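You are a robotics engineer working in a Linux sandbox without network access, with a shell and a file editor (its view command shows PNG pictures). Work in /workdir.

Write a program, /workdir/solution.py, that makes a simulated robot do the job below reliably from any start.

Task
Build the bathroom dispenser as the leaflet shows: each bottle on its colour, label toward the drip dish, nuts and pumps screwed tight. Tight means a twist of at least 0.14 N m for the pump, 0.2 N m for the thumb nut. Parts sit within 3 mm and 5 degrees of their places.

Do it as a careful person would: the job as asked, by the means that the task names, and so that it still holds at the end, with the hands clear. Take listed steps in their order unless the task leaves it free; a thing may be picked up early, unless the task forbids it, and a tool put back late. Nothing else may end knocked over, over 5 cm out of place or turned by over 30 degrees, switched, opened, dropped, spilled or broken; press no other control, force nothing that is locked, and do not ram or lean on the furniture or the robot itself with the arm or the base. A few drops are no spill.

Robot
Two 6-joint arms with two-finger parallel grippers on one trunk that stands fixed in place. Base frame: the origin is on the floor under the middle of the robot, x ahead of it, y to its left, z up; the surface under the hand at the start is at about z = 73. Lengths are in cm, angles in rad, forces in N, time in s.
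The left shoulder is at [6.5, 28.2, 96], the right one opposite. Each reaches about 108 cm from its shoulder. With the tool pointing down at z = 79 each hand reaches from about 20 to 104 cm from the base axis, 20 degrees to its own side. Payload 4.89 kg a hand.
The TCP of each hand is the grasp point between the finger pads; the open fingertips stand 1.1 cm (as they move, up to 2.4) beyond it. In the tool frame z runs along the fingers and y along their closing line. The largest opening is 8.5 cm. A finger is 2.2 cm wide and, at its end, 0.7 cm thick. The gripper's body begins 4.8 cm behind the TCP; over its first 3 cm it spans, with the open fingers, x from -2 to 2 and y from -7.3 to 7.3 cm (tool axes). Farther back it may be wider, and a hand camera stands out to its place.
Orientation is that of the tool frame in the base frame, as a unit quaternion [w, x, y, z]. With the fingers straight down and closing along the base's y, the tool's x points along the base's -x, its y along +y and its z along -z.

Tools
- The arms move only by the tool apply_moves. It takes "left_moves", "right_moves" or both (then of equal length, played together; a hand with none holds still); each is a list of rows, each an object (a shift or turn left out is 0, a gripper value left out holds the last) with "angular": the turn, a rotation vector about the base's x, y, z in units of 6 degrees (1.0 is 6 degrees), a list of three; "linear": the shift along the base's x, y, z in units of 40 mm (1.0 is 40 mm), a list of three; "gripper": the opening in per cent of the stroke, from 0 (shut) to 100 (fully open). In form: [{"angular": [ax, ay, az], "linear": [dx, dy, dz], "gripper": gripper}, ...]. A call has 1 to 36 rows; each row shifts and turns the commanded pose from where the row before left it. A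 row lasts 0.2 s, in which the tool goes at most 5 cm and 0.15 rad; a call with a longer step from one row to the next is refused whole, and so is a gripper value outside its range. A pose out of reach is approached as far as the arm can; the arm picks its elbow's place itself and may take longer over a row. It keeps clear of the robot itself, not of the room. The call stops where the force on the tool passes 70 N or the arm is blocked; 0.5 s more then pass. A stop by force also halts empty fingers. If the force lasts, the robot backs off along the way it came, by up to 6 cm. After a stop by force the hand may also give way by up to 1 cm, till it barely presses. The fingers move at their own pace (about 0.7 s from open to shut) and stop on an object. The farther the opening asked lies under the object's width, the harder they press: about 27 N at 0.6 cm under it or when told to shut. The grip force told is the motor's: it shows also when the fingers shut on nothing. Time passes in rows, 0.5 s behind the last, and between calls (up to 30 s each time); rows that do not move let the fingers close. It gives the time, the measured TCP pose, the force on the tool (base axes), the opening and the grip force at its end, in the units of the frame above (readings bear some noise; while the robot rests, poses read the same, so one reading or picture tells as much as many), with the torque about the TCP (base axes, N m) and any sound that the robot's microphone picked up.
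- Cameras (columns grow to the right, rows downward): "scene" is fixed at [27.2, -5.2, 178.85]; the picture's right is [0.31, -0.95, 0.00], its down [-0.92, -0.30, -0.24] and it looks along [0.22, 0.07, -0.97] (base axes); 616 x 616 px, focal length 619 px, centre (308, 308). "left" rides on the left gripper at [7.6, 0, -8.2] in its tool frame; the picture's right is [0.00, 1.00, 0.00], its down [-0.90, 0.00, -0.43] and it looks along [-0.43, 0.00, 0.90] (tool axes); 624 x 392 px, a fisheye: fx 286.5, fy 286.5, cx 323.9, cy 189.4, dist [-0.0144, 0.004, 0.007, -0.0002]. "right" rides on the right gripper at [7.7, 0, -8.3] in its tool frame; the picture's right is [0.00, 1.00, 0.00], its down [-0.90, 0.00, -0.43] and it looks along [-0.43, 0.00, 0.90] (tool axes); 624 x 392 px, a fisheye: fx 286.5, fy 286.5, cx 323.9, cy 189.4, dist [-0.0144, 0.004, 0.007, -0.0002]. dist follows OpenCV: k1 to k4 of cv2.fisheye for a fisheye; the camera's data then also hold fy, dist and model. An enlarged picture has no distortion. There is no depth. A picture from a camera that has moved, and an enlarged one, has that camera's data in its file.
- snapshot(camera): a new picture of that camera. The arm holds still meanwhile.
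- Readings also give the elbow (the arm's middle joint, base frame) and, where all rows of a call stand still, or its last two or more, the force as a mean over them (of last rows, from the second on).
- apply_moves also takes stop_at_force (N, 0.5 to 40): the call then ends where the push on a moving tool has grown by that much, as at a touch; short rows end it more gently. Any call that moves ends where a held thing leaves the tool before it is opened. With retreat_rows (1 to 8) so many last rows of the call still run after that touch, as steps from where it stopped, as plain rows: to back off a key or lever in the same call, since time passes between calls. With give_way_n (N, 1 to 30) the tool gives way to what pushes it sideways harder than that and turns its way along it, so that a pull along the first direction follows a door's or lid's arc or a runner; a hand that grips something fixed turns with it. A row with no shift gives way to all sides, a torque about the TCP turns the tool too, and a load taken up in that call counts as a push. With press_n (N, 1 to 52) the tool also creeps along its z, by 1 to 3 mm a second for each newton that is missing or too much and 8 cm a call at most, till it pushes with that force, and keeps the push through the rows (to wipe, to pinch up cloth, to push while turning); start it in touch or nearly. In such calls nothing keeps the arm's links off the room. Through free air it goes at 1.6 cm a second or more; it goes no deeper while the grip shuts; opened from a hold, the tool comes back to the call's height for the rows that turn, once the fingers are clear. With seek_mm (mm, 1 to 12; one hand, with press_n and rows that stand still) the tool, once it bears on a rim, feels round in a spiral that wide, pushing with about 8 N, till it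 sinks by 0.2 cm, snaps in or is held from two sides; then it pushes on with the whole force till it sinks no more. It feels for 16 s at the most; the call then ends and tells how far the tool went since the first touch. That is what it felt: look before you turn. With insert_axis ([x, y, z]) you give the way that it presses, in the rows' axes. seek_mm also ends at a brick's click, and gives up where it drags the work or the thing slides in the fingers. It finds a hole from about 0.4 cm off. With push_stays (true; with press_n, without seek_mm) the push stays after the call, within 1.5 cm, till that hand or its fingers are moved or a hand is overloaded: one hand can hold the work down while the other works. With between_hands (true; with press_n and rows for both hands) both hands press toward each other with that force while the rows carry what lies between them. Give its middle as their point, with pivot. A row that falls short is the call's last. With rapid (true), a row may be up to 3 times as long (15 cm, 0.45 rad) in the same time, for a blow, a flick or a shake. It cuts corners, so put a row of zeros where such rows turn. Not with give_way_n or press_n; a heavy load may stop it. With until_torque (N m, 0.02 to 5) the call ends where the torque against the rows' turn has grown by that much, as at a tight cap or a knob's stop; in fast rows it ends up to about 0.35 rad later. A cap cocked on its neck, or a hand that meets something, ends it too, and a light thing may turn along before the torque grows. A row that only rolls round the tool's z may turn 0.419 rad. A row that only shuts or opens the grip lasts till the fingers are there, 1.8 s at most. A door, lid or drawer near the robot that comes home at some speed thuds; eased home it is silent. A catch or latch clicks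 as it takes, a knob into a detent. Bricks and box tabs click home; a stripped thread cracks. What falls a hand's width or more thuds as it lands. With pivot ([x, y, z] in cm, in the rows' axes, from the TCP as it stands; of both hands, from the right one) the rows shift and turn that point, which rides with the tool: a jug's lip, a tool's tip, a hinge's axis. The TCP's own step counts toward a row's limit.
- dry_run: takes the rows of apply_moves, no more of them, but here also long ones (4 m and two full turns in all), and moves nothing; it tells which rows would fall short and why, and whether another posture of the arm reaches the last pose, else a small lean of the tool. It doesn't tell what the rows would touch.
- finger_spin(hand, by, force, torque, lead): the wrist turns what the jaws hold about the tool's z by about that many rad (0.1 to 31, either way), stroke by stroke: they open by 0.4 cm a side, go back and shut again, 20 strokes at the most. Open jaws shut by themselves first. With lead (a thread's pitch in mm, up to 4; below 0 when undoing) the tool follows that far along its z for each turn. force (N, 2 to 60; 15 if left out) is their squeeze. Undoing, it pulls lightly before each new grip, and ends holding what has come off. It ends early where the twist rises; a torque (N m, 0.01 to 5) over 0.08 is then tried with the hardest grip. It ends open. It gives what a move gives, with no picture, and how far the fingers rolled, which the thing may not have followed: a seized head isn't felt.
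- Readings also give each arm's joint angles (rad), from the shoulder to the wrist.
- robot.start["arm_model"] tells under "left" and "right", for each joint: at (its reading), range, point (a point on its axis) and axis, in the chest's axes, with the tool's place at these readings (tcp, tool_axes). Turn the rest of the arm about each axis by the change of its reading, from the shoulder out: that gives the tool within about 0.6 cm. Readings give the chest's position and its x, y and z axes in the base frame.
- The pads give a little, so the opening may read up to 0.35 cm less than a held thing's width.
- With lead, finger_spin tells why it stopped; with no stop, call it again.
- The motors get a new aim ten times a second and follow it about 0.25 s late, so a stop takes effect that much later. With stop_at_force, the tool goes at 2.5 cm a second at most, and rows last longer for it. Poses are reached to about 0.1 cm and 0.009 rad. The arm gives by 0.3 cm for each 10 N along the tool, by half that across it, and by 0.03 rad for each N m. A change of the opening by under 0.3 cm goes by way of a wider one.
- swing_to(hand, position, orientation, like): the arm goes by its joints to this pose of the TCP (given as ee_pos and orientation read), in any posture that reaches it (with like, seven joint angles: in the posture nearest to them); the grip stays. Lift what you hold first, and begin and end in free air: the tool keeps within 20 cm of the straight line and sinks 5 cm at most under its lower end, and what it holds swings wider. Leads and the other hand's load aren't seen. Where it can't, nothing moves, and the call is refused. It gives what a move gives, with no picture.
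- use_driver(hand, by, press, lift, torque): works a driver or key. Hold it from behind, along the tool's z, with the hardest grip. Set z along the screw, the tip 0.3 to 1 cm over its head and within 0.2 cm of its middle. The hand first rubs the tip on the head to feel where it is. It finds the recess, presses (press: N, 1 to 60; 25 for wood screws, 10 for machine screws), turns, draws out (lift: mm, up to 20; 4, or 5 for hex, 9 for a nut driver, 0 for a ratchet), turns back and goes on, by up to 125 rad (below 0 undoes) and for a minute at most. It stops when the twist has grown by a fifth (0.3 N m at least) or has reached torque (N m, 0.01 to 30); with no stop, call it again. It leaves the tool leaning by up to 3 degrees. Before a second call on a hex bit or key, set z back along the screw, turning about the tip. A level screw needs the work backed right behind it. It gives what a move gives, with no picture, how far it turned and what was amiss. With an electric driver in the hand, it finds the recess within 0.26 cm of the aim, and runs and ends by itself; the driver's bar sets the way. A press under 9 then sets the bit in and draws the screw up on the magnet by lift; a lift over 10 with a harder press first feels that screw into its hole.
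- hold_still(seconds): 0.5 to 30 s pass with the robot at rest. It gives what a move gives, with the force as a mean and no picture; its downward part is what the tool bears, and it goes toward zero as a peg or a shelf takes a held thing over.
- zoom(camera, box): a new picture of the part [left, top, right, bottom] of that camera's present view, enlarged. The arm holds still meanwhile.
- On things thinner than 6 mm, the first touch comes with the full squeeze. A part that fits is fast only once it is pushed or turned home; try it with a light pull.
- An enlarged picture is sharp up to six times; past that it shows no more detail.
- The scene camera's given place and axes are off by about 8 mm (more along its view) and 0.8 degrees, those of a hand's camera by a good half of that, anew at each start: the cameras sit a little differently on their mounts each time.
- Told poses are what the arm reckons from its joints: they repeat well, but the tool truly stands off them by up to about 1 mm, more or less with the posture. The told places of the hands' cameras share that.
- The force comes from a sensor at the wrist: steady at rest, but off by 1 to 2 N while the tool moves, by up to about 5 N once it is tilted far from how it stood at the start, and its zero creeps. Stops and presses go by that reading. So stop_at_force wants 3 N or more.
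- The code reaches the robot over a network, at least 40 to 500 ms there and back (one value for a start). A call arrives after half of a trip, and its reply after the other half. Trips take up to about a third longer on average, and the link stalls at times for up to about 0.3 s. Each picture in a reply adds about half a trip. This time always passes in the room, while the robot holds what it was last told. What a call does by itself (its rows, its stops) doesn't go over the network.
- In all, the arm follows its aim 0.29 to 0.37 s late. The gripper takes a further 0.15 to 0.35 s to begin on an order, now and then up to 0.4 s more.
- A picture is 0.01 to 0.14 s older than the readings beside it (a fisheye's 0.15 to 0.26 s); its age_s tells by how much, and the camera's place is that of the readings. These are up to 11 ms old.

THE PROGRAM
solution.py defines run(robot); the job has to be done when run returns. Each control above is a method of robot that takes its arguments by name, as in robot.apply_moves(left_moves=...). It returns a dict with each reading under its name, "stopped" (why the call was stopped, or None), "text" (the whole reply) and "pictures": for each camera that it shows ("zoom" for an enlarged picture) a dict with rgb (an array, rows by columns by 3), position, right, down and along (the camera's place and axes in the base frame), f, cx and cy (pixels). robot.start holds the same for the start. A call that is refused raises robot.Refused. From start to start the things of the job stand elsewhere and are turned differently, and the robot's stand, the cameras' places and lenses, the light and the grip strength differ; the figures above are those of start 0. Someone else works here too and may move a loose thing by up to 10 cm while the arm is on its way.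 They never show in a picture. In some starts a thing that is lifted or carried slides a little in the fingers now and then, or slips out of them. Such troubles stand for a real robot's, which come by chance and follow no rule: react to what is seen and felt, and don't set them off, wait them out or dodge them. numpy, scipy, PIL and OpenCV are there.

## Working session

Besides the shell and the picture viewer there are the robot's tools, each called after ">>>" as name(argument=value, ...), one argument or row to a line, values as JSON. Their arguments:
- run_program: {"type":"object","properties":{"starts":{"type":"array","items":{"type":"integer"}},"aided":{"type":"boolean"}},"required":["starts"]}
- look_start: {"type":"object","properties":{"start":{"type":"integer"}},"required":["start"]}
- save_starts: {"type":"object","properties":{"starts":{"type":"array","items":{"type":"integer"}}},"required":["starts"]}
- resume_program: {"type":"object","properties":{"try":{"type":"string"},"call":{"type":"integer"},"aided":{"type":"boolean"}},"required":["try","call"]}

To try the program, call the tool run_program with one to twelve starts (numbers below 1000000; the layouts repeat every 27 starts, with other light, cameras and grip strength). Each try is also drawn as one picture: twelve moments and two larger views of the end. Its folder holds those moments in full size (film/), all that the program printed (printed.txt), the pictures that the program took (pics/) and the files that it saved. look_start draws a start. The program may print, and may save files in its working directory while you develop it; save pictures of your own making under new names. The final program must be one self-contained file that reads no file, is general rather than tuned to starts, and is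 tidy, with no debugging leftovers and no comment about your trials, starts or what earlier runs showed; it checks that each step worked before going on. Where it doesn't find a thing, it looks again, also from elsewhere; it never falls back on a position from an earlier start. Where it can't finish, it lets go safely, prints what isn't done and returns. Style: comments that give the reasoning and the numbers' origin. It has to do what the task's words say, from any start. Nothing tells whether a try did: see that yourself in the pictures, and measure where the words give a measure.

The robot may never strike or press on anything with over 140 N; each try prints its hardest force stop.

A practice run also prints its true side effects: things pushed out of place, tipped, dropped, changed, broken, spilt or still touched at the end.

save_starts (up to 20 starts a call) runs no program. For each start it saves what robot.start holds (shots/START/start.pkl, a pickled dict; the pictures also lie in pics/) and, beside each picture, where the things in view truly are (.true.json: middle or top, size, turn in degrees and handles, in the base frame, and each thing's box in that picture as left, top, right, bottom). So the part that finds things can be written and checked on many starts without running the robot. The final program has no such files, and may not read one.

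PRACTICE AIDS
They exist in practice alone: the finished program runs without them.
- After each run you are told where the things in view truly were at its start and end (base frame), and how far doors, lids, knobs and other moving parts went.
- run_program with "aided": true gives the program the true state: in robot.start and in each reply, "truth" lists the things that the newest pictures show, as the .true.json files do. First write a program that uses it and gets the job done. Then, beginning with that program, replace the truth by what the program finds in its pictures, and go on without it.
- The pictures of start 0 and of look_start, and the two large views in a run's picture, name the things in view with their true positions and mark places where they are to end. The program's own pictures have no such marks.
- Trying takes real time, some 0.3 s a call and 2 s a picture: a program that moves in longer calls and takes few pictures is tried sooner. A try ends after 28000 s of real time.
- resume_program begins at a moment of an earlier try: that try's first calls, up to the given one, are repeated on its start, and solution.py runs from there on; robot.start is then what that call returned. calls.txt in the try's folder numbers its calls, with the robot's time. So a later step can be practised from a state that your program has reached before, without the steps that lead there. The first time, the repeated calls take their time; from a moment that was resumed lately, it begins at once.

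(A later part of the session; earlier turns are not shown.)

```bash
cd /workdir && cat src/a_geometry.py src/b_models.py
```

```text
import collections
import functools
import itertools

import cv2
import numpy as np
import scipy.spatial
from scipy.optimize import least_squares
from scipy.spatial.transform import Rotation

# ----------------------------------------------------------------------------
# Geometry. Lengths are in cm, angles in degrees unless said otherwise, and a
# pose is a 4 x 4 matrix.
# ----------------------------------------------------------------------------
EX, EY, EZ = np.eye(3)
DOWN = np.diag([-1.0, 1.0, -1.0])  # fingers down, camera on the robot's side


def unit(v):
    v = np.asarray(v, float)
    return v / (np.linalg.norm(v, axis=-1, keepdims=True) + 1e-12)


def turn(axis, degrees):
    return Rotation.from_rotvec(np.radians(degrees) * unit(axis)).as_matrix()


def rotvec(R):
    return Rotation.from_matrix(R).as_rotvec()


def angle_between(a, b):
    return np.degrees(np.arccos(np.clip(unit(a) @ unit(b), -1, 1)))


def wrap(degrees, period=360.0):
    return (degrees + period / 2) % period - period / 2


def pose(p=(0, 0, 0), R=np.eye(3)):
    T = np.eye(4)
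    T[:3, :3], T[:3, 3] = R, p
    return T


def upright(x, y, z, yaw=0.0):
    return pose((x, y, z), turn(EZ, yaw))


def inverse(T):
    return pose(-T[:3, :3].T @ T[:3, 3], T[:3, :3].T)


def shifted(T, d):
    return pose(T[:3, 3] + d, T[:3, :3])


def raised(T, height):
    return shifted(T, height * EZ)


def backed(T, distance):
    """A tool pose drawn back along the fingers."""
    return shifted(T, -distance * T[:3, 2])


def nudged(T, twist):
    """T turned about its own origin by twist[:3] (rad) and shifted by twist[3:]."""
    return pose(T[:3, 3] + twist[3:], Rotation.from_rotvec(twist[:3]).as_matrix() @ T[:3, :3])


def between(A, B, share):
    step = np.r_[rotvec(B[:3, :3] @ A[:3, :3].T), B[:3, 3] - A[:3, 3]]
    return nudged(A, share * step)


def gap(A, B):
    """Distance and angle between two poses."""
    return (np.linalg.norm(A[:3, 3] - B[:3, 3]),
            np.degrees(np.linalg.norm(rotvec(A[:3, :3] @ B[:3, :3].T))))


def carry(T, points):
    return np.asarray(points, float) @ T[:3, :3].T + T[:3, 3]


def carry_all(poses, points):
    return points @ np.swapaxes(poses[:, :3, :3], 1, 2) + poses[:, None, :3, 3]


def heading(v):
    return np.degrees(np.arctan2(v[1], v[0]))


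def yaw_of(T):
    return heading(T[:3, 0])


def tilt_of(T):
    return angle_between(T[:3, 2], EZ)


def frame(z, x):
    """The rotation with this z axis whose x axis is nearest to x."""
    z = unit(z)
    x = unit(x - (x @ z) * z)
    return np.column_stack([x, np.cross(z, x), z])


def grid(*axes):
    return np.array(list(itertools.product(*axes)), float)


def span(half, step):
    n = int(np.ceil(half / step - 1e-9))
    return np.linspace(-half, half, 2 * n + 1)


class Solid:
    """A box, or a cylinder along its own z, given by its pose and half sizes."""

    def __init__(self, T, half, is_round=False):
        self.T, self.half, self.is_round = T, np.asarray(half, float), is_round

    def at(self, T):
        return Solid(T @ self.T, self.half, self.is_round)

    def local(self, points):
        return (points - self.T[:3, 3]) @ self.T[:3, :3]

    def distance(self, points):
        q = np.abs(self.local(points))
        if self.is_round:
            q = np.stack([np.hypot(q[..., 0], q[..., 1]), q[..., 2]], -1) - self.half[1:]
        else:
            q = q - self.half
        return np.linalg.norm(np.maximum(q, 0), axis=-1) + np.minimum(q.max(-1), 0)

    def hides(self, eye, points, grow):
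        """Which sight lines from the eye to the points pass through the solid."""
        half = np.maximum(self.half + grow, 1e-3)
        o = self.local(eye)
        d = self.local(points) - o
        if ((o > half) & (d.min(0) + o > half) | (o < -half) & (d.max(0) + o < -half)).any():
            return np.zeros(len(d), bool)
        d[np.abs(d) < 1e-9] = 1e-9
        a, b = (-half - o) / d, (half - o) / d
        enter, leave = np.minimum(a, b).max(1), np.maximum(a, b).min(1)
        if self.is_round:
            dd = (d[:, :2] ** 2).sum(1)
            middle = -(d[:, :2] @ o[:2]) / dd
            square = middle ** 2 - (o[:2] @ o[:2] - half[0] ** 2) / dd
            root = np.where(square > 0, np.sqrt(np.abs(square)), -1e9)
            enter, leave = np.maximum(enter, middle - root), np.minimum(leave, middle + root)
        return np.maximum(enter, 0) < np.minimum(leave, 1)

    def skin(self, step):
        """Points on the surface, at most `step` apart."""
        ax = [np.linspace(-h, h, int(np.ceil(2 * h / step)) + 1) for h in self.half]
        if self.is_round:
            r = self.half[0]
            a = np.linspace(0, 2 * np.pi, max(8, int(2 * np.pi * r / step) + 1), endpoint=False)
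            points = [(r * np.cos(t), r * np.sin(t), z) for t in a for z in ax[2]]
            points += [q for q in grid(ax[0], ax[1], ax[2][[0, -1]]) if np.hypot(*q[:2]) < r]
        else:
            points = grid(*ax)
            points = points[(np.abs(points) > self.half - 1e-6).any(1)]
        return carry(self.T, points)


def box(x, y, z):
    """A box from its ranges along the three axes."""
    low, high = np.sort([x, y, z]).T
    return Solid(pose((low + high) / 2), (high - low) / 2)


def cylinder(radius, z, x=0.0, y=0.0):
    return Solid(pose((x, y, (z[0] + z[1]) / 2)), (radius, radius, abs(z[1] - z[0]) / 2), True)


def rod(p, q, radius):
    p, q = np.asarray(p, float), np.asarray(q, float)
    R = frame(q - p, np.array([0.53, 0.71, 0.46]))  # any x axis that is not along the rod
    return Solid(pose((p + q) / 2, R), (radius, radius, np.linalg.norm(q - p) / 2), True)


# An edge is a row of samples (point, tangent, radius). With a radius, the point lies on the axis
# of a rounded edge or a rod, and the picture shows the outline at that distance to one side.
def line(p, q, radius=0.0, step=0.25):
    p, q = np.asarray(p, float), np.asarray(q, float)
    n = max(2, int(np.linalg.norm(q - p) / step))
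    points = p + np.outer((np.arange(n) + 0.5) / n, q - p)
    sides = (radius, -radius) if radius else (0.0,)
    return np.vstack([np.c_[points, np.tile(unit(q - p), (n, 1)), np.full(n, r)] for r in sides])


def rectangle(hx, hy, z, x=0.0, y=0.0, radius=0.0, step=0.25):
    c = [np.array([x + i * hx, y + j * hy, z]) for i, j in ((1, 1), (-1, 1), (-1, -1), (1, -1))]
    return np.vstack([line(c[i - 1], c[i], radius, step) for i in range(4)])


def circle(radius, z, x=0.0, y=0.0, step=0.15):
    a = np.linspace(0, 2 * np.pi, max(16, int(2 * np.pi * radius / step)), endpoint=False)
    c, s, o = np.cos(a), np.sin(a), np.zeros(len(a))
    return np.c_[x + radius * c, y + radius * s, z + o, -s, c, o, o]


class Shape:
    """A part's model: solids, which hide and collide, and the edges that pictures show."""

    def __init__(self, solids, edges):
        self.solids, self.edges = solids, np.vstack(edges)
        self.skin = functools.cache(lambda step: np.vstack([s.skin(step) for s in solids]))
        low, high = self.skin(1.0).min(0), self.skin(1.0).max(0)
        self.middle, self.radius = (low + high) / 2, np.linalg.norm(high - low) / 2

    def at(self, T):
        return [s.at(T) for s in self.solids]

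    def edges_at(self, T):
        return np.c_[carry(T, self.edges[:, :3]), self.edges[:, 3:6] @ T[:3, :3].T, self.edges[:, 6]]


def joined(*pieces):
    """One shape from several, each given with its pose."""
    return Shape([solid for shape, T in pieces for solid in shape.at(T)], [shape.edges_at(T) for shape, T in pieces])


# ----------------------------------------------------------------------------
# Models. The sizes were measured by fitting these edges to calibrated pictures.
# Each origin is the middle of the underside, unless said otherwise.
# ----------------------------------------------------------------------------
def walls(hx, hy, thickness, z, x=0.0, y=0.0):
    return [wall for s in (-1, 1) for wall in (
        box((x + s * hx, x + s * (hx - thickness)), (y - hy, y + hy), z),
        box((x - hx, x + hx), (y + s * hy, y + s * (hy - thickness)), z))]


def rim(hx, hy, thickness, z, x=0.0, y=0.0):
    return np.vstack([rectangle(hx - inset, hy - inset, z, x, y) for inset in (0, thickness)])


def block(hx, hy, height):
    """The solid and the twelve edges of a block."""
    uprights = [line((x, y, 0), (x, y, height)) for x, y in grid((-hx, hx), (-hy, hy))]
    return (box((-hx, hx), (-hy, hy), (0, height)),
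            np.vstack([rectangle(hx, hy, 0), rectangle(hx, hy, height), *uprights]))


# The base's x runs from the dish to the bottles, its y along the row of bottles.
PLATE, ROW_X, DISH_X = 2.0, 2.6, -3.5
POCKET_Y, POST_Y = (6.0, 0.0, -6.0), (11.6, -11.6)
POST_TOP, SLEEVE_HEIGHT, BAR_THICKNESS, NECK_TOP = 14.4, 10.5, 0.8, 12.8
BAR_Z = PLATE + SLEEVE_HEIGHT
NECK_OVERLAP = 0.9  # a pump's collar goes this far over the neck before it rests on the thread
NUT_WIDTH, PUMP_WIDTH = 2.65, 3.25

BASE = Shape(
    [box((-6, 6), (-13.5, 13.5), (0, PLATE)), *walls(2.18, 8.88, 0.19, (PLATE, 2.7), DISH_X),
     *[wall for y in POCKET_Y for wall in walls(2.68, 2.68, 0.14, (PLATE, 3.3), ROW_X, y)],
     *[cylinder(0.38, (PLATE, POST_TOP - 0.1), ROW_X, y) for y in POST_Y]],
    [rectangle(5.98, 13.47, PLATE, step=0.4), rim(2.18, 8.88, 0.19, 2.7, DISH_X),
     *[rim(2.68, 2.68, 0.14, 3.3, ROW_X, y) for y in POCKET_Y],
     *[rectangle(2.0, 2.0, PLATE, ROW_X, y) for y in POCKET_Y],
     *[line((ROW_X, y, PLATE), (ROW_X, y, 13), 0.38) for y in POST_Y],
     *[circle(0.29, POST_TOP, ROW_X, y) for y in POST_Y]])

DISH = Shape([*walls(1.8, 8.5, 0.27, (0, 1.8)), box((-1.8, 1.8), (-8.5, 8.5), (0, 0.25))],
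             [rim(1.8, 8.5, 0.27, 1.8), rectangle(1.8, 8.5, 0, step=0.5), rectangle(1.53, 8.23, 0.25, step=0.5)])

# The body is 4.6 square with edges rounded by 0.3; the label is on its -x face.
BOTTLE = Shape(
    [box((-2.0, 2.0), (-2.3, 2.3), (0.3, 10.1)), box((-2.3, 2.3), (-2.0, 2.0), (0.3, 10.1)),
     box((-2.0, 2.0), (-2.0, 2.0), (0, 10.4)), cylinder(1.2, (10.4, 12.65))],
    [rectangle(2.0, 2.0, 10.1, radius=0.3), rectangle(2.0, 2.0, 0.3, radius=0.3),
     *[line((x, y, 0.5), (x, y, 10), 0.3) for x, y in grid((-2.0, 2.0), (-2.0, 2.0))],
     circle(0.87, NECK_TOP), circle(1.2, 12.66), line((0, 0, 10.6), (0, 0, 12.6), 1.2)])

SLEEVE = Shape([cylinder(0.875, (0, SLEEVE_HEIGHT))],
               [*[circle(r, z) for r in (0.875, 0.56) for z in (0, SLEEVE_HEIGHT)],
                line((0, 0, 0.1), (0, 0, SLEEVE_HEIGHT - 0.1), 0.875)])

BAR = Shape([block(2.1, 13.0, BAR_THICKNESS)[0]],
            [block(2.1, 13.0, BAR_THICKNESS)[1],
             *[circle(1.36, z, 0, y) for y in POCKET_Y for z in (0, BAR_THICKNESS)],
             *[circle(0.47, z, 0, y, 0.1) for y in POST_Y for z in (0, BAR_THICKNESS)]])

NUT = Shape([cylinder(1.32, (0, 1.39)), cylinder(0.9, (1.39, 1.74))],
            [circle(1.3, 0), circle(1.3, 1.39), circle(1.04, 1.39), circle(0.9, 1.74),
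             line((0, 0, 0.1), (0, 0, 1.3), 1.32, 0.15)])

# The pump's origin is the middle of its collar's lower rim; its spout points along x.
TUBE_LENGTH = 8.85
PUMP_SOLIDS = [cylinder(1.62, (0, 1.8)), cylinder(0.26, (-TUBE_LENGTH, 0)), cylinder(0.45, (1.8, 3.2)),
               cylinder(1.18, (3.2, 4.4)), rod((1.1, 0, 4.05), (3.35, 0, 4.05), 0.38)]
PUMP_BODY = Shape(PUMP_SOLIDS[:-1], [
    line((0, 0, -8.6), (0, 0, 0), 0.26), circle(0.15, -TUBE_LENGTH), circle(1.62, 0), circle(1.62, 1.8),
    line((0, 0, 0.1), (0, 0, 1.7), 1.62, 0.15), line((0, 0, 1.9), (0, 0, 3.1), 0.45, 0.15),
    circle(1.18, 3.2), circle(1.18, 4.4), line((0, 0, 3.3), (0, 0, 4.3), 1.18, 0.15)])
SPOUT = Shape(PUMP_SOLIDS, [line((1.2, 0, 4.05), (3.2, 0, 4.05), 0.38, 0.1),
                            line((3.35, -0.25, 4.05), (3.35, 0.25, 4.05), step=0.1),
                            line((3.35, 0, 3.8), (3.35, 0, 4.3), step=0.1)])
PUMP = Shape(PUMP_SOLIDS, [PUMP_BODY.edges, SPOUT.edges])

# What else stands near the job: the holders of the pumps, the sleeves and the bar, and the leaflet.
RACK_HEIGHT, BOARD_HEIGHT, PEG_HEIGHT, STAND_HEIGHT = 9.4, 0.8, 4.0, 1.2
RACK = Shape([block(11.0, 2.0, RACK_HEIGHT)[0], box((-12.6, 12.6), (-1.6, 1.6), (0, 0.3))],
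             [block(11.0, 2.0, RACK_HEIGHT)[1], *[circle(0.4, RACK_HEIGHT, x) for x in (-7.5, 0, 7.5)]])
BOARD = [box((-6, 6), (-2, 2), (-BOARD_HEIGHT, 0)), *[cylinder(0.45, (0, PEG_HEIGHT), x) for x in (-3.5, 3.5)]]
STAND = [box((-1.2, 1.2), (-10, 10), (-STAND_HEIGHT, 0)),
         *[box((-2.9, 2.9), (y - 0.7, y + 0.7), (-STAND_HEIGHT, 0.4)) for y in (-9, 9)]]
# An A3 sheet that leans back by 30 degrees; the origin lies under its lower edge.
SHEET = pose((0, 0, 0.6), turn(EY, 30))
LEAFLET = Shape([box((0, 0.3), (-21, 21), (-0.6, 29.7)).at(SHEET), box((1, 15), (-21, 21), (0, 1))],
                [line(*carry(SHEET, ends), step=0.5) for ends in (
                    [(0, -21, 0), (0, 21, 0)], [(0, -21, 0), (0, -21, 12)], [(0, 21, 0), (0, 21, 12)])])

FULL_OPENING = 8.53


def fingertip(opening):
    """How far the tips stand beyond the TCP: they swing forward on an arc as they shut."""
    return np.interp(opening, (0, 3.4, 6.0, FULL_OPENING), (2.4, 2.28, 1.88, 1.1))


def gripper_solids(opening):
    """The hand in the tool frame, from the fingertips back; the last two carry the camera."""
    h, tip = opening / 2, fingertip(opening)
    root, knuckle = tip - 3.75, 6.3 + 0.12 * opening
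    fingers = [box((-x, x), (s * h, s * y), z) for x, y, z in (
        (1.1, h + 0.9, (tip - 1.2, tip)), (1.1, h + 1.25, (root, tip - 1.2)),
        (1.4, h + 2.3, (root - 1.0, root)), (1.95, min(h + 4.2, knuckle), (-4.8, root - 1.0)))
        for s in (-1, 1)]
    return fingers + [box((-1.95, 1.95), (-knuckle, knuckle), (-9.3, -4.8)),
                      cylinder(3.9, (-16, -8.0)), box((-5.3, -3), (-2.5, 2.5), (-12.2, -7.8)),
                      box((3, 7), (-1.5, 1.5), (-15, -10)), box((6.0, 10), (-2.3, 2.3), (-12, -7.6))]


@functools.cache
def gripper_skin(opening):
    """Points on the hand, and the room each wants: the fingers are known best."""
    solids = gripper_solids(opening)
    steps = [0.4] * 2 + [0.6] * 2 + [0.8] * 4 + [1.3] * 5
    skins = [solid.skin(step) for solid, step in zip(solids, steps)]
    room = [np.full(len(skin), 0.6 * (step - 0.4)) for skin, step in zip(skins, steps)]
    return np.vstack(skins), np.concatenate(room)


def clearance(points, solids, room=0.0, far=3.0):
    """For each row of points the least distance to the solids, less the points' room."""
    result, room = np.full(len(points), far), np.broadcast_to(room, points.shape[1])
    reach = far + room.max()
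    low, high = points.min(1) - reach, points.max(1) + reach
    for solid in solids:
        middle, half = solid.T[:3, 3], np.abs(solid.T[:3, :3]) @ solid.half
        rows = np.flatnonzero(((low < middle + half) & (high > middle - half)).all(1))
        if len(rows):
            i, j = np.nonzero((np.abs(points[rows] - middle) < half + reach).all(2))
            np.minimum.at(result, rows[i], solid.distance(points[rows[i], j]) - room[j])
    return result
```

```bash
cd /workdir && cat src/c_fit.py src/d_arm.py
```

```text
# ----------------------------------------------------------------------------
# Pictures, and fitting a model's edges to them
# ----------------------------------------------------------------------------
class View:
    """One enlarged (hence undistorted) picture of a hand camera."""

    def __init__(self, picture, arm):
        self.rgb = np.ascontiguousarray(picture["rgb"])
        # On a log scale an edge is as strong in shade as in full light; the offset keeps
        # the grain of black areas down.
        self.tone = cv2.GaussianBlur(np.log(self.rgb.astype(np.float32) + 25), (0, 0), 1.0)
        self.f, self.centre = picture["f"], np.array([picture["cx"], picture["cy"]])
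        self.told = pose(picture["position"], frame(np.array(picture["along"], float),
                                                    np.array(picture["right"], float)))
        self.arm = arm  # it holds the calibration, which so reaches earlier views too
        self.hand = []  # the robot's solids that may be in the way

    @property
    def T(self):
        return shifted(self.told @ self.arm.mount, self.arm.offset)

    @property
    def eye(self):
        return self.T[:3, 3]

    def project(self, points):
        T = self.T
        X = (points - T[:3, 3]) @ T[:3, :3]
        depth = np.maximum(X[..., 2], 1e-3)
        return self.centre + self.f * X[..., :2] / depth[..., None], depth

    def sees(self, points, solids=(), border=3):
        uv, depth = self.project(points)
        seen = (depth > 2) & (uv > border).all(1) & (uv < np.array(self.rgb.shape[1::-1]) - border).all(1)
        # Other things count as a little larger, since they are known less well.
        for solid in (*self.hand, *solids):
            if seen.any():
                seen[seen] = ~solid.hides(self.eye, points[seen], 0.12)
        return seen

    def free(self):
        """1 where the robot's own hands do not fill the picture."""
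        mask = np.ones(self.rgb.shape[:2], np.float32)
        for solid in self.hand:
            uv, depth = self.project(solid.skin(2.0))
            if (depth > 1).any():
                hull = cv2.convexHull(np.clip(uv[depth > 1], -5000, 5000).astype(np.int32))
                cv2.fillConvexPoly(mask, hull, 0)
        return cv2.erode(mask, np.ones((9, 9)))

    def gradient(self):
        """Direction (rad) and strength (0 to 1) of the edge at each pixel."""
        gx, gy = (cv2.Sobel(self.tone, cv2.CV_32F, *d) / 8 for d in ((1, 0), (0, 1)))
        a, b = (gx * gx - gy * gy).sum(2), (2 * gx * gy).sum(2)
        square = np.hypot(a, b)
        # Only the crest of an edge counts, or strong edges would be wider than faint ones.
        crest = square / (cv2.dilate(square, np.ones((3, 3))) + 1e-9)
        return np.arctan2(b, a) / 2, crest * square / (square + 0.025 ** 2) * self.free

    def read(self, image, uv, border=cv2.BORDER_REPLICATE):
        uv = np.asarray(uv, np.float32)
        flat = uv.reshape(-1, 2)
        flat = np.pad(flat, ((0, -len(flat) % 1024), (0, 0))).reshape(-1, 1024, 2)
        out = cv2.remap(image, flat, None, cv2.INTER_LINEAR, borderMode=border)
        return out.reshape(-1, *image.shape[2:])[:uv.size // 2].reshape(uv.shape[:-1] + image.shape[2:])


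def outline(shape, T, view, others=()):
    """The points and tangents of the shape's edges that this view should show."""
    P, tangent = carry(T, shape.edges[:, :3]), shape.edges[:, 3:6] @ T[:3, :3].T
    P = P + shape.edges[:, 6:] * unit(np.cross(tangent, P - view.eye))
    seen = view.sees(P, others) & (np.abs((unit(P - view.eye) * tangent).sum(1)) < 0.97)
    for solid in shape.at(T):
        if seen.any():
            seen[seen] = ~solid.hides(view.eye, P[seen], -0.02)
    return P[seen], tangent[seen]


class Scan:
    """Edge strength along short lines across a model's outline in one view.

    Sample i moves along its line by slope[i] . dP pixels when its point moves by dP, so any
    small change of pose can be rated by looking up these lines alone.
    """

    def __init__(self, shape, T, view, reach, others=()):
        self.view = view
        self.P, tangent = outline(shape, T, view, others)
        self.count = len(self.P)
        if not self.count:
            return
        uv, depth = view.project(self.P)
        along = unit(view.project(self.P + 0.01 * tangent)[0] - uv)
        across = np.c_[-along[:, 1], along[:, 0]]
        self.slope = np.stack([((view.project(self.P + 0.01 * e)[0] - uv) * across).sum(1) / 0.01
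                               for e in np.eye(3)], 1)
        self.scale = view.f / np.median(depth)  # pixels per cm
        self.half = int(reach * self.scale) + 4
        steps = np.arange(-self.half - 1, self.half + 2)
        lines = uv[:, None] + steps[None, :, None] * across[:, None]
        tone = sum(view.read(view.tone, lines + k * along[:, None]) for k in (-2.5, 0, 2.5)) / 3
        slope = np.linalg.norm(tone[:, 2:] - tone[:, :-2], axis=2) / 2
        # Grain gives slopes of about 0.005 per pixel, the faintest true edges about 0.02.
        self.strength = slope ** 2 / (slope ** 2 + 0.02 ** 2)
        left, mid, right = slope[:, :-2], slope[:, 1:-1], slope[:, 2:]
        is_peak = (mid > left) & (mid >= right) & (mid > 0.008)
        vertex = (left - right) / (2 * np.minimum(left - 2 * mid + right, -1e-9))
        self.peaks = np.where(is_peak, steps[2:-2] + vertex, 1e4)
        self.weights = np.where(is_peak, self.strength[:, 1:-1], 0)

    def jacobian(self, origin):
        return np.c_[np.cross(self.P - origin, self.slope), self.slope]

    def rate(self, shifts, blur):
        """The summed edge strength for each row of pixel shifts, with a tolerance of `blur` cm."""
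        sigma = max(blur * self.scale, 1.0)
        table = np.pad(self.weights, ((0, 0), (1, 1)))
        soft = table.copy()
        for k in range(1, int(2 * sigma) + 1):
            w = np.exp(-0.5 * (k / sigma) ** 2)
            soft[:, k:] = np.maximum(soft[:, k:], w * table[:, :-k])
            soft[:, :-k] = np.maximum(soft[:, :-k], w * table[:, k:])
        index = np.clip(np.rint(shifts).astype(int) + self.half, 0, 2 * self.half)
        return soft[np.arange(self.count), index].sum(-1)

    def match(self, shift, blur):
        """For each sample the offset of its likeliest edge, and the trust in it."""
        sigma = max(blur * self.scale, 0.8)
        trust = self.weights * np.exp(-0.5 * ((self.peaks - shift[:, None]) / sigma) ** 2)
        rows, best = np.arange(self.count), trust.argmax(1)
        return np.where(trust[rows, best] > 1e-6, self.peaks[rows, best], shift), trust[rows, best]


def scan_all(shape, T, views, reach, others=()):
    scans = [Scan(shape, T, v, reach, others) for v in views]
    return [s for s in scans if s.count >= 8]


def settle(scans, jacobians, spread, start, blurs):
    """Least squares on the edges, with ever less tolerance, under a prior of this spread."""
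    x = np.array(start, float)
    for blur in blurs:
        for _ in range(3):
            A, b = np.diag(1 / spread ** 2), np.zeros(len(x))
            for scan, J in zip(scans, jacobians):
                offset, trust = scan.match(J @ x, blur)
                # Neighbouring samples share their errors, so each counts as 2 px or 1 mm off.
                w = trust / (4 + (0.1 * scan.scale) ** 2)
                A += (J * w[:, None]).T @ J
                b += J.T @ (w * offset)
            x = np.linalg.solve(A, b)
    return x


def support(scans, blur=0.05):
    """The share of the expected outline that the pictures bear out."""
    trust = [s.match(np.zeros(s.count), blur)[1] for s in scans]
    return np.concatenate(trust).mean() if trust else 0.0


def fit(shape, T, views, spread, search=None, others=(), axes=np.eye(3)):
    """Refine a pose on the views' edges; return it with its support.

    `spread` is how far it may be off: three turns (degrees) and three shifts along `axes`.
    `search` has the same form and gives the ranges that are first tried out in steps.
    """
    to_rad = np.r_[np.full(3, np.pi / 180), np.ones(3)]
    spread = np.maximum(np.asarray(spread, float) * to_rad, 1e-6)
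    basis = np.kron(np.eye(2), axes)
    size = np.linalg.norm(shape.edges[:, :3], axis=1).mean()
    lever = np.r_[np.full(3, size), np.ones(3)]
    if search is not None:
        ranges = np.asarray(search, float) * to_rad * lever
        step = 0.08
        while np.prod(2 * np.ceil(ranges / step) + 1) > 12000:
            step *= 1.15
        tries = grid(*[span(r, step) for r in ranges]) / lever
        scans = scan_all(shape, T, views, np.linalg.norm(ranges) + 0.2, others)
        if not scans:
            return T, 0.0
        score = sum(s.rate(tries.astype(np.float32) @ (s.jacobian(T[:3, 3]) @ basis).T.astype(np.float32), 0.6 * step)
                    for s in scans)
        T = nudged(T, basis @ tries[score.argmax()])
    for blurs in ((0.12, 0.07), (0.05, 0.03)):
        scans = scan_all(shape, T, views, 0.45, others)
        if not scans:
            return T, 0.0
        T = nudged(T, basis @ settle(scans, [s.jacobian(T[:3, 3]) @ basis for s in scans],
                                     spread, np.zeros(6), blurs))
    return T, support(scan_all(shape, T, views, 0.2, others))


# ----------------------------------------------------------------------------
# The arms
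# ----------------------------------------------------------------------------
class Trouble(Exception):
    """A step went wrong; the caller looks again and tries anew."""


class Failure(Exception):
    """A step cannot be done."""


class Arm:
    """One arm with its gripper and camera. Poses are in the frame that both arms share."""

    ROLL_LIMIT = 164.0  # the last joint stops at 170 degrees

    def __init__(self, scene, name):
        self.scene, self.name, self.side = scene, name, 1 if name == "left" else -1
        start = scene.readings
        model = start["arm_model"][name]
        point, axis = np.array(model["point"]), np.array(model["axis"])
        self.root = point[0] + start["chest position"]
        self.upper = np.linalg.norm(np.cross(point[3] - point[1], axis[1]))
        self.fore = np.linalg.norm(np.cross(point[4] - point[3], axis[1]))
        self.inward = abs((point[5] - point[0]) @ axis[1])
        self.wrist = abs((point[6] - point[5]) @ axis[5])
        self.hand = np.linalg.norm(np.cross(model["tcp"] - point[5], axis[5]))
        self.limits = np.array(model["range"])
        # Calibration finds what the told positions lack, how the camera sits on its mount,
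        # and the tone in which it shows the table.
        self.offset, self.mount, self.grey = np.zeros(3), np.eye(4), np.zeros(3)
        self.lens = start["pictures"][name]
        self.camera = inverse(self.tool) @ View(self.lens, self).told
        self.load = None  # the part in the fingers
        self.other = None

    def read(self, key):
        return np.array(self.scene.readings[f"{self.name}_{key}"], float)

    @property
    def tool(self):
        w, *xyz = self.read("orientation")
        return pose(self.read("ee_pos") + self.offset, Rotation.from_quat([*xyz, w]).as_matrix())

    @property
    def opening(self):
        return float(np.clip(self.read("opening"), 0, FULL_OPENING))

    # -- kinematics --
    def plane(self, wrist, z):
        """The arm's forward direction, the normal of its plane, and the second wrist axis."""
        r = wrist - self.root
        lean = np.arcsin(np.minimum(self.inward / np.hypot(r[:, 0], r[:, 1]), 1))
        psi = np.arctan2(r[:, 1], r[:, 0]) + self.side * lean
        forward = np.c_[np.cos(psi), np.sin(psi), 0 * psi]
        normal = np.cross(EZ, forward)
        return forward, normal, unit(np.cross(z, normal))

    def posture(self, poses):
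        """For each pose: whether the arm reaches it in its elbow-up posture, the roll of
        the last joint, and the chain of points from the elbow to the flange."""
        poses = np.reshape(poses, (-1, 4, 4))
        x, z = poses[:, :3, 0], poses[:, :3, 2]
        wrist = poses[:, :3, 3] - self.hand * z
        forward, normal, axis = self.plane(wrist, z)
        end = wrist - self.wrist * axis + self.side * self.inward * normal
        r, h = ((end - self.root) * forward).sum(1), end[:, 2] - self.root[2]
        a, b = self.upper, self.fore
        bend = np.arccos(np.clip((r * r + h * h - a * a - b * b) / (2 * a * b), -1, 1))
        lift = np.arctan2(r, h) - np.arctan2(b * np.sin(bend), a + b * np.cos(bend))
        pitch = lift + bend - np.arctan2(-axis[:, 2], (axis * forward).sum(1))
        roll = np.degrees(np.arctan2((np.cross(x, axis) * z).sum(1), -(x * axis).sum(1)))
        # Keep away from the stretched elbow and from the wrist's singular, sideways pose.
        ok = (bend > 0.3) & (np.abs((z * normal).sum(1)) < 0.9) & (np.abs(roll) < self.ROLL_LIMIT)
        for angle, (low, high) in zip((lift, bend, pitch), self.limits[[1, 3, 4]]):
            ok &= (angle > low + 0.1) & (angle < high - 0.1)
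        elbow = self.root + a * (np.sin(lift)[:, None] * forward + np.cos(lift)[:, None] * EZ)
        return ok, roll, np.stack([elbow, end, wrist - self.wrist * axis, wrist, wrist + 8 * z], 1)

    def roll_at(self, T):
        return self.posture(T)[1][0]

    def solids(self, tool=None):
        """The arm as it stands, or with the tool at a pose; its joint housings are 12 cm wide."""
        tool = self.tool if tool is None else tool
        chain = self.posture(tool)[2][0]
        links = [rod(p - 5 * unit(q - p), q + 5 * unit(q - p), 6.0) for p, q in zip(chain, chain[1:4])]
        return (links + [rod(chain[3], chain[4], 5.0)]
                + [solid.at(tool) for solid in gripper_solids(self.opening)])

    def room(self, poses, opening, solids, load=None):
        """The clearance of arm, hand and load points at each pose; -9 where it is out of reach."""
        poses = np.reshape(poses, (-1, 4, 4))
        ok, _, chain = self.posture(poses)
        result = np.full(len(poses), -9.0)
        if ok.any():
            skin, room = gripper_skin(round(opening, 1))
            if load is not None:
                skin, room = np.vstack([skin, load]), np.r_[room, np.zeros(len(load))]
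            share = np.linspace(0, 1, 6)[:, None, None, None]
            links = np.concatenate(share * chain[ok, 1:] + (1 - share) * chain[ok, :-1], axis=1)
            result[ok] = np.minimum(clearance(carry_all(poses[ok], skin), solids, room),
                                    clearance(links, solids, 6.5))
        return result

    def stretch(self, A, B, step=4.5):
        """Poses from A to B. The roll goes the way that the last joint can, and a sine
        profile eases both ends, since the arm follows late and would cut corners."""
        rolls = self.posture([A, B])[1]
        swing = angle_between(A[:3, 2], B[:3, 2])
        pivot = unit(np.cross(A[:3, 2], B[:3, 2])) * np.radians(swing)
        n = int(max(gap(A, B)[0] / step, swing / 8, abs(rolls[1] - rolls[0]) / 8)) + 1
        while True:
            s = np.arange(n + 1) / n
            s = s - 0.5 * np.sin(2 * np.pi * s) / (2 * np.pi) * min(1, 6 / n)
            p = A[:3, 3] + np.outer(s, B[:3, 3] - A[:3, 3])
            z = Rotation.from_rotvec(np.outer(s, pivot)).apply(A[:3, 2].copy())
            roll = np.radians(rolls[0] + s * (rolls[1] - rolls[0]))
            x = Rotation.from_rotvec(roll[:, None] * z).apply(-self.plane(p - self.hand * z, z)[2])
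            poses = [pose(pi, frame(zi, xi)) for pi, zi, xi in zip(p, z, x)]
            # A row may go 5 cm and 8.6 degrees.
            if n > 150 or all(np.less(gap(a, b), (4.9, 8.4)).all() for a, b in zip(poses, poses[1:])):
                return poses[1:]
            n += 1

    # -- moves --
    def call(self, control, **arguments):
        try:
            reply = getattr(self.scene.robot, control)(**arguments)
        except self.scene.robot.Refused as refusal:
            raise Trouble(f"{control} was refused: {refusal}")
        if f"{self.name}_ee_pos" in reply:
            self.scene.readings = reply
        return reply

    def play(self, poses, opening=None, rest=0, **options):
        """Go through the poses, one row each, and rest; return why the arm stopped, if it did."""
        rows = [{"linear": ((b[:3, 3] - a[:3, 3]) / 4).tolist(),
                 "angular": (np.degrees(rotvec(b[:3, :3] @ a[:3, :3].T)) / 6).tolist()}
                for a, b in zip([self.tool, *poses], poses)] + [{} for _ in range(rest)]
        if opening is not None:
            rows[0]["gripper"] = float(np.clip(100 * opening / FULL_OPENING, 0, 100))
        for first in range(0, len(rows), 36):
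            stopped = self.call("apply_moves", **{f"{self.name}_moves": rows[first:first + 36]},
                                **options)["stopped"]
            if stopped:
                return stopped
        return None

    def grip(self, opening):
        self.play([], opening, rest=1)

    def straight(self, goal, step, **options):
        start = self.tool
        distance, angle = gap(start, goal)
        n = int(max(distance / step, angle / 8)) + 1
        return self.play([between(start, goal, (k + 1) / n) for k in range(n)], **options)

    def roll(self, degrees, lead=0.0, step=22.0, **options):
        """Turn about the fingers' axis, clockwise as the hand sees it, and follow a thread's lead."""
        start, n = self.tool, int(abs(degrees) / step) + 1
        return self.play([start @ upright(0, 0, lead * angle / 360, angle)
                          for angle in np.linspace(0, degrees, n + 1)[1:]], **options)

    def route(self, start, goal, opening, narrow=False):
        """A clear way to the goal: direct, or else up, across and down."""
        solids = self.scene.ground() + self.scene.things() + self.other.solids()
        load = None if self.load is None else carry(self.load.in_hand, self.load.shape.skin(0.8))
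        ends = self.room([start, goal], opening, solids, load)
        if ends[1] < (-0.3 if narrow else 0):
            return None
        top = max(start[2, 3], goal[2, 3])
        ways = [[]] + [[shifted(T, (top + lift - T[2, 3]) * EZ - back * unit(T[:3, 3] - self.root) * (1, 1, 0))
                        for T in (start, goal)]
                       for lift, back in grid((0, 5, 10, 16, 24), (0, 8, 18))]
        options = []
        for vias in ways:
            stops = [start, *vias, goal]
            legs = [self.stretch(a, b) for a, b in zip(stops, stops[1:]) if max(gap(a, b)) > 0.01]
            poses = [T for leg in legs for T in leg + leg[-1:]][:-1] or [goal]
            fine = np.array([between(a, b, s) for a, b in zip([start, *poses], poses) for s in (0.5, 1)])
            # A way should have 2 cm of room, except near an end that has less itself.
            near = [end - 0.1 + 0.25 * np.linalg.norm(fine[:, :3, 3] - T[:3, 3], axis=1)
                    for end, T in zip(ends, (start, goal))]
            room = self.room(fine, opening, solids, load)
            tight = room[room < np.minimum(2.0, np.minimum(*near))]
            if not len(tight):
                return poses
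            options.append((tight.min() - 0.002 * len(poses), poses))
        room, poses = max(options, key=lambda option: option[0])
        if not narrow or room < min(0.4, ends.min() - 0.3):
            return None
        # A narrow way is taken at a third of the speed, at which the arm keeps to it.
        return [between(a, b, s) for a, b in zip([start, *poses], poses) for s in (1 / 3, 2 / 3, 1)]

    def travel(self, goal, opening=None):
        widest = self.opening if opening is None else max(opening, self.opening)
        poses = self.route(self.tool, goal, widest) or self.route(self.tool, goal, opening or widest, narrow=True)
        if poses is None:
            raise Trouble(f"the {self.name} arm has no clear way")
        stopped = self.play(poses, opening, rest=2)
        if stopped or not np.less(gap(self.tool, goal), (1.0, 3.0)).all():
            raise Trouble(f"the {self.name} arm did not arrive ({stopped})")

    def parking_place(self):
        """Beside the base and out of the other arm's way, with a side view of the space above it."""
        if self.scene.base is None:
            return pose(self.root + (32, 8 * self.side, 16), DOWN)
        return self.viewpoint(self.scene.base[:3, 3] + (ROW_X, 0, 15), 50, -70 * self.side, 30)

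    def park(self):
        if max(gap(self.tool, self.parking_place())) > 3:
            self.travel(self.parking_place(), FULL_OPENING if self.load is None else None)

    # -- the camera --
    def viewpoint(self, target, distance, azimuth, elevation, facing=None):
        """The tool pose from which the camera looks at the target in this direction,
        with the hand turned to face that way or another."""
        right = turn(EZ, azimuth if facing is None else facing) @ EY
        R = frame(turn(EZ, azimuth) @ turn(EY, elevation) @ EX, right)
        return pose(target - distance * R[:, 2], R) @ inverse(self.camera)

    def shoot(self, target=None, radius=0.0):
        """An enlarged picture of the ball round the target, or of the view's whole middle."""
        lens = self.lens
        size = np.array(lens["rgb"].shape[1::-1])
        middle, half = np.array([lens["cx"], lens["cy"]]), 160.0
        if target is not None:
            x = carry(inverse(self.tool @ self.camera @ self.mount), target)
            # In the fisheye the distance from the centre is the angle; 52 px is sixfold.
            middle = middle + lens["f"] * np.radians(angle_between(x, EZ)) * unit(x[:2])
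            half = np.clip(lens["f"] * np.arctan2(radius, np.linalg.norm(x)), 52, 180)
        middle = np.clip(middle, half, size - half)
        box_ = np.rint(np.r_[middle - half, middle + half]).astype(int).tolist()
        picture = self.call("zoom", camera=self.name, box=box_)["pictures"]["zoom"]
        view = View(picture, self)
        view.hand = [solid.at(self.tool) for solid in gripper_solids(self.opening)[:-2]] + self.other.solids()
        return view
```

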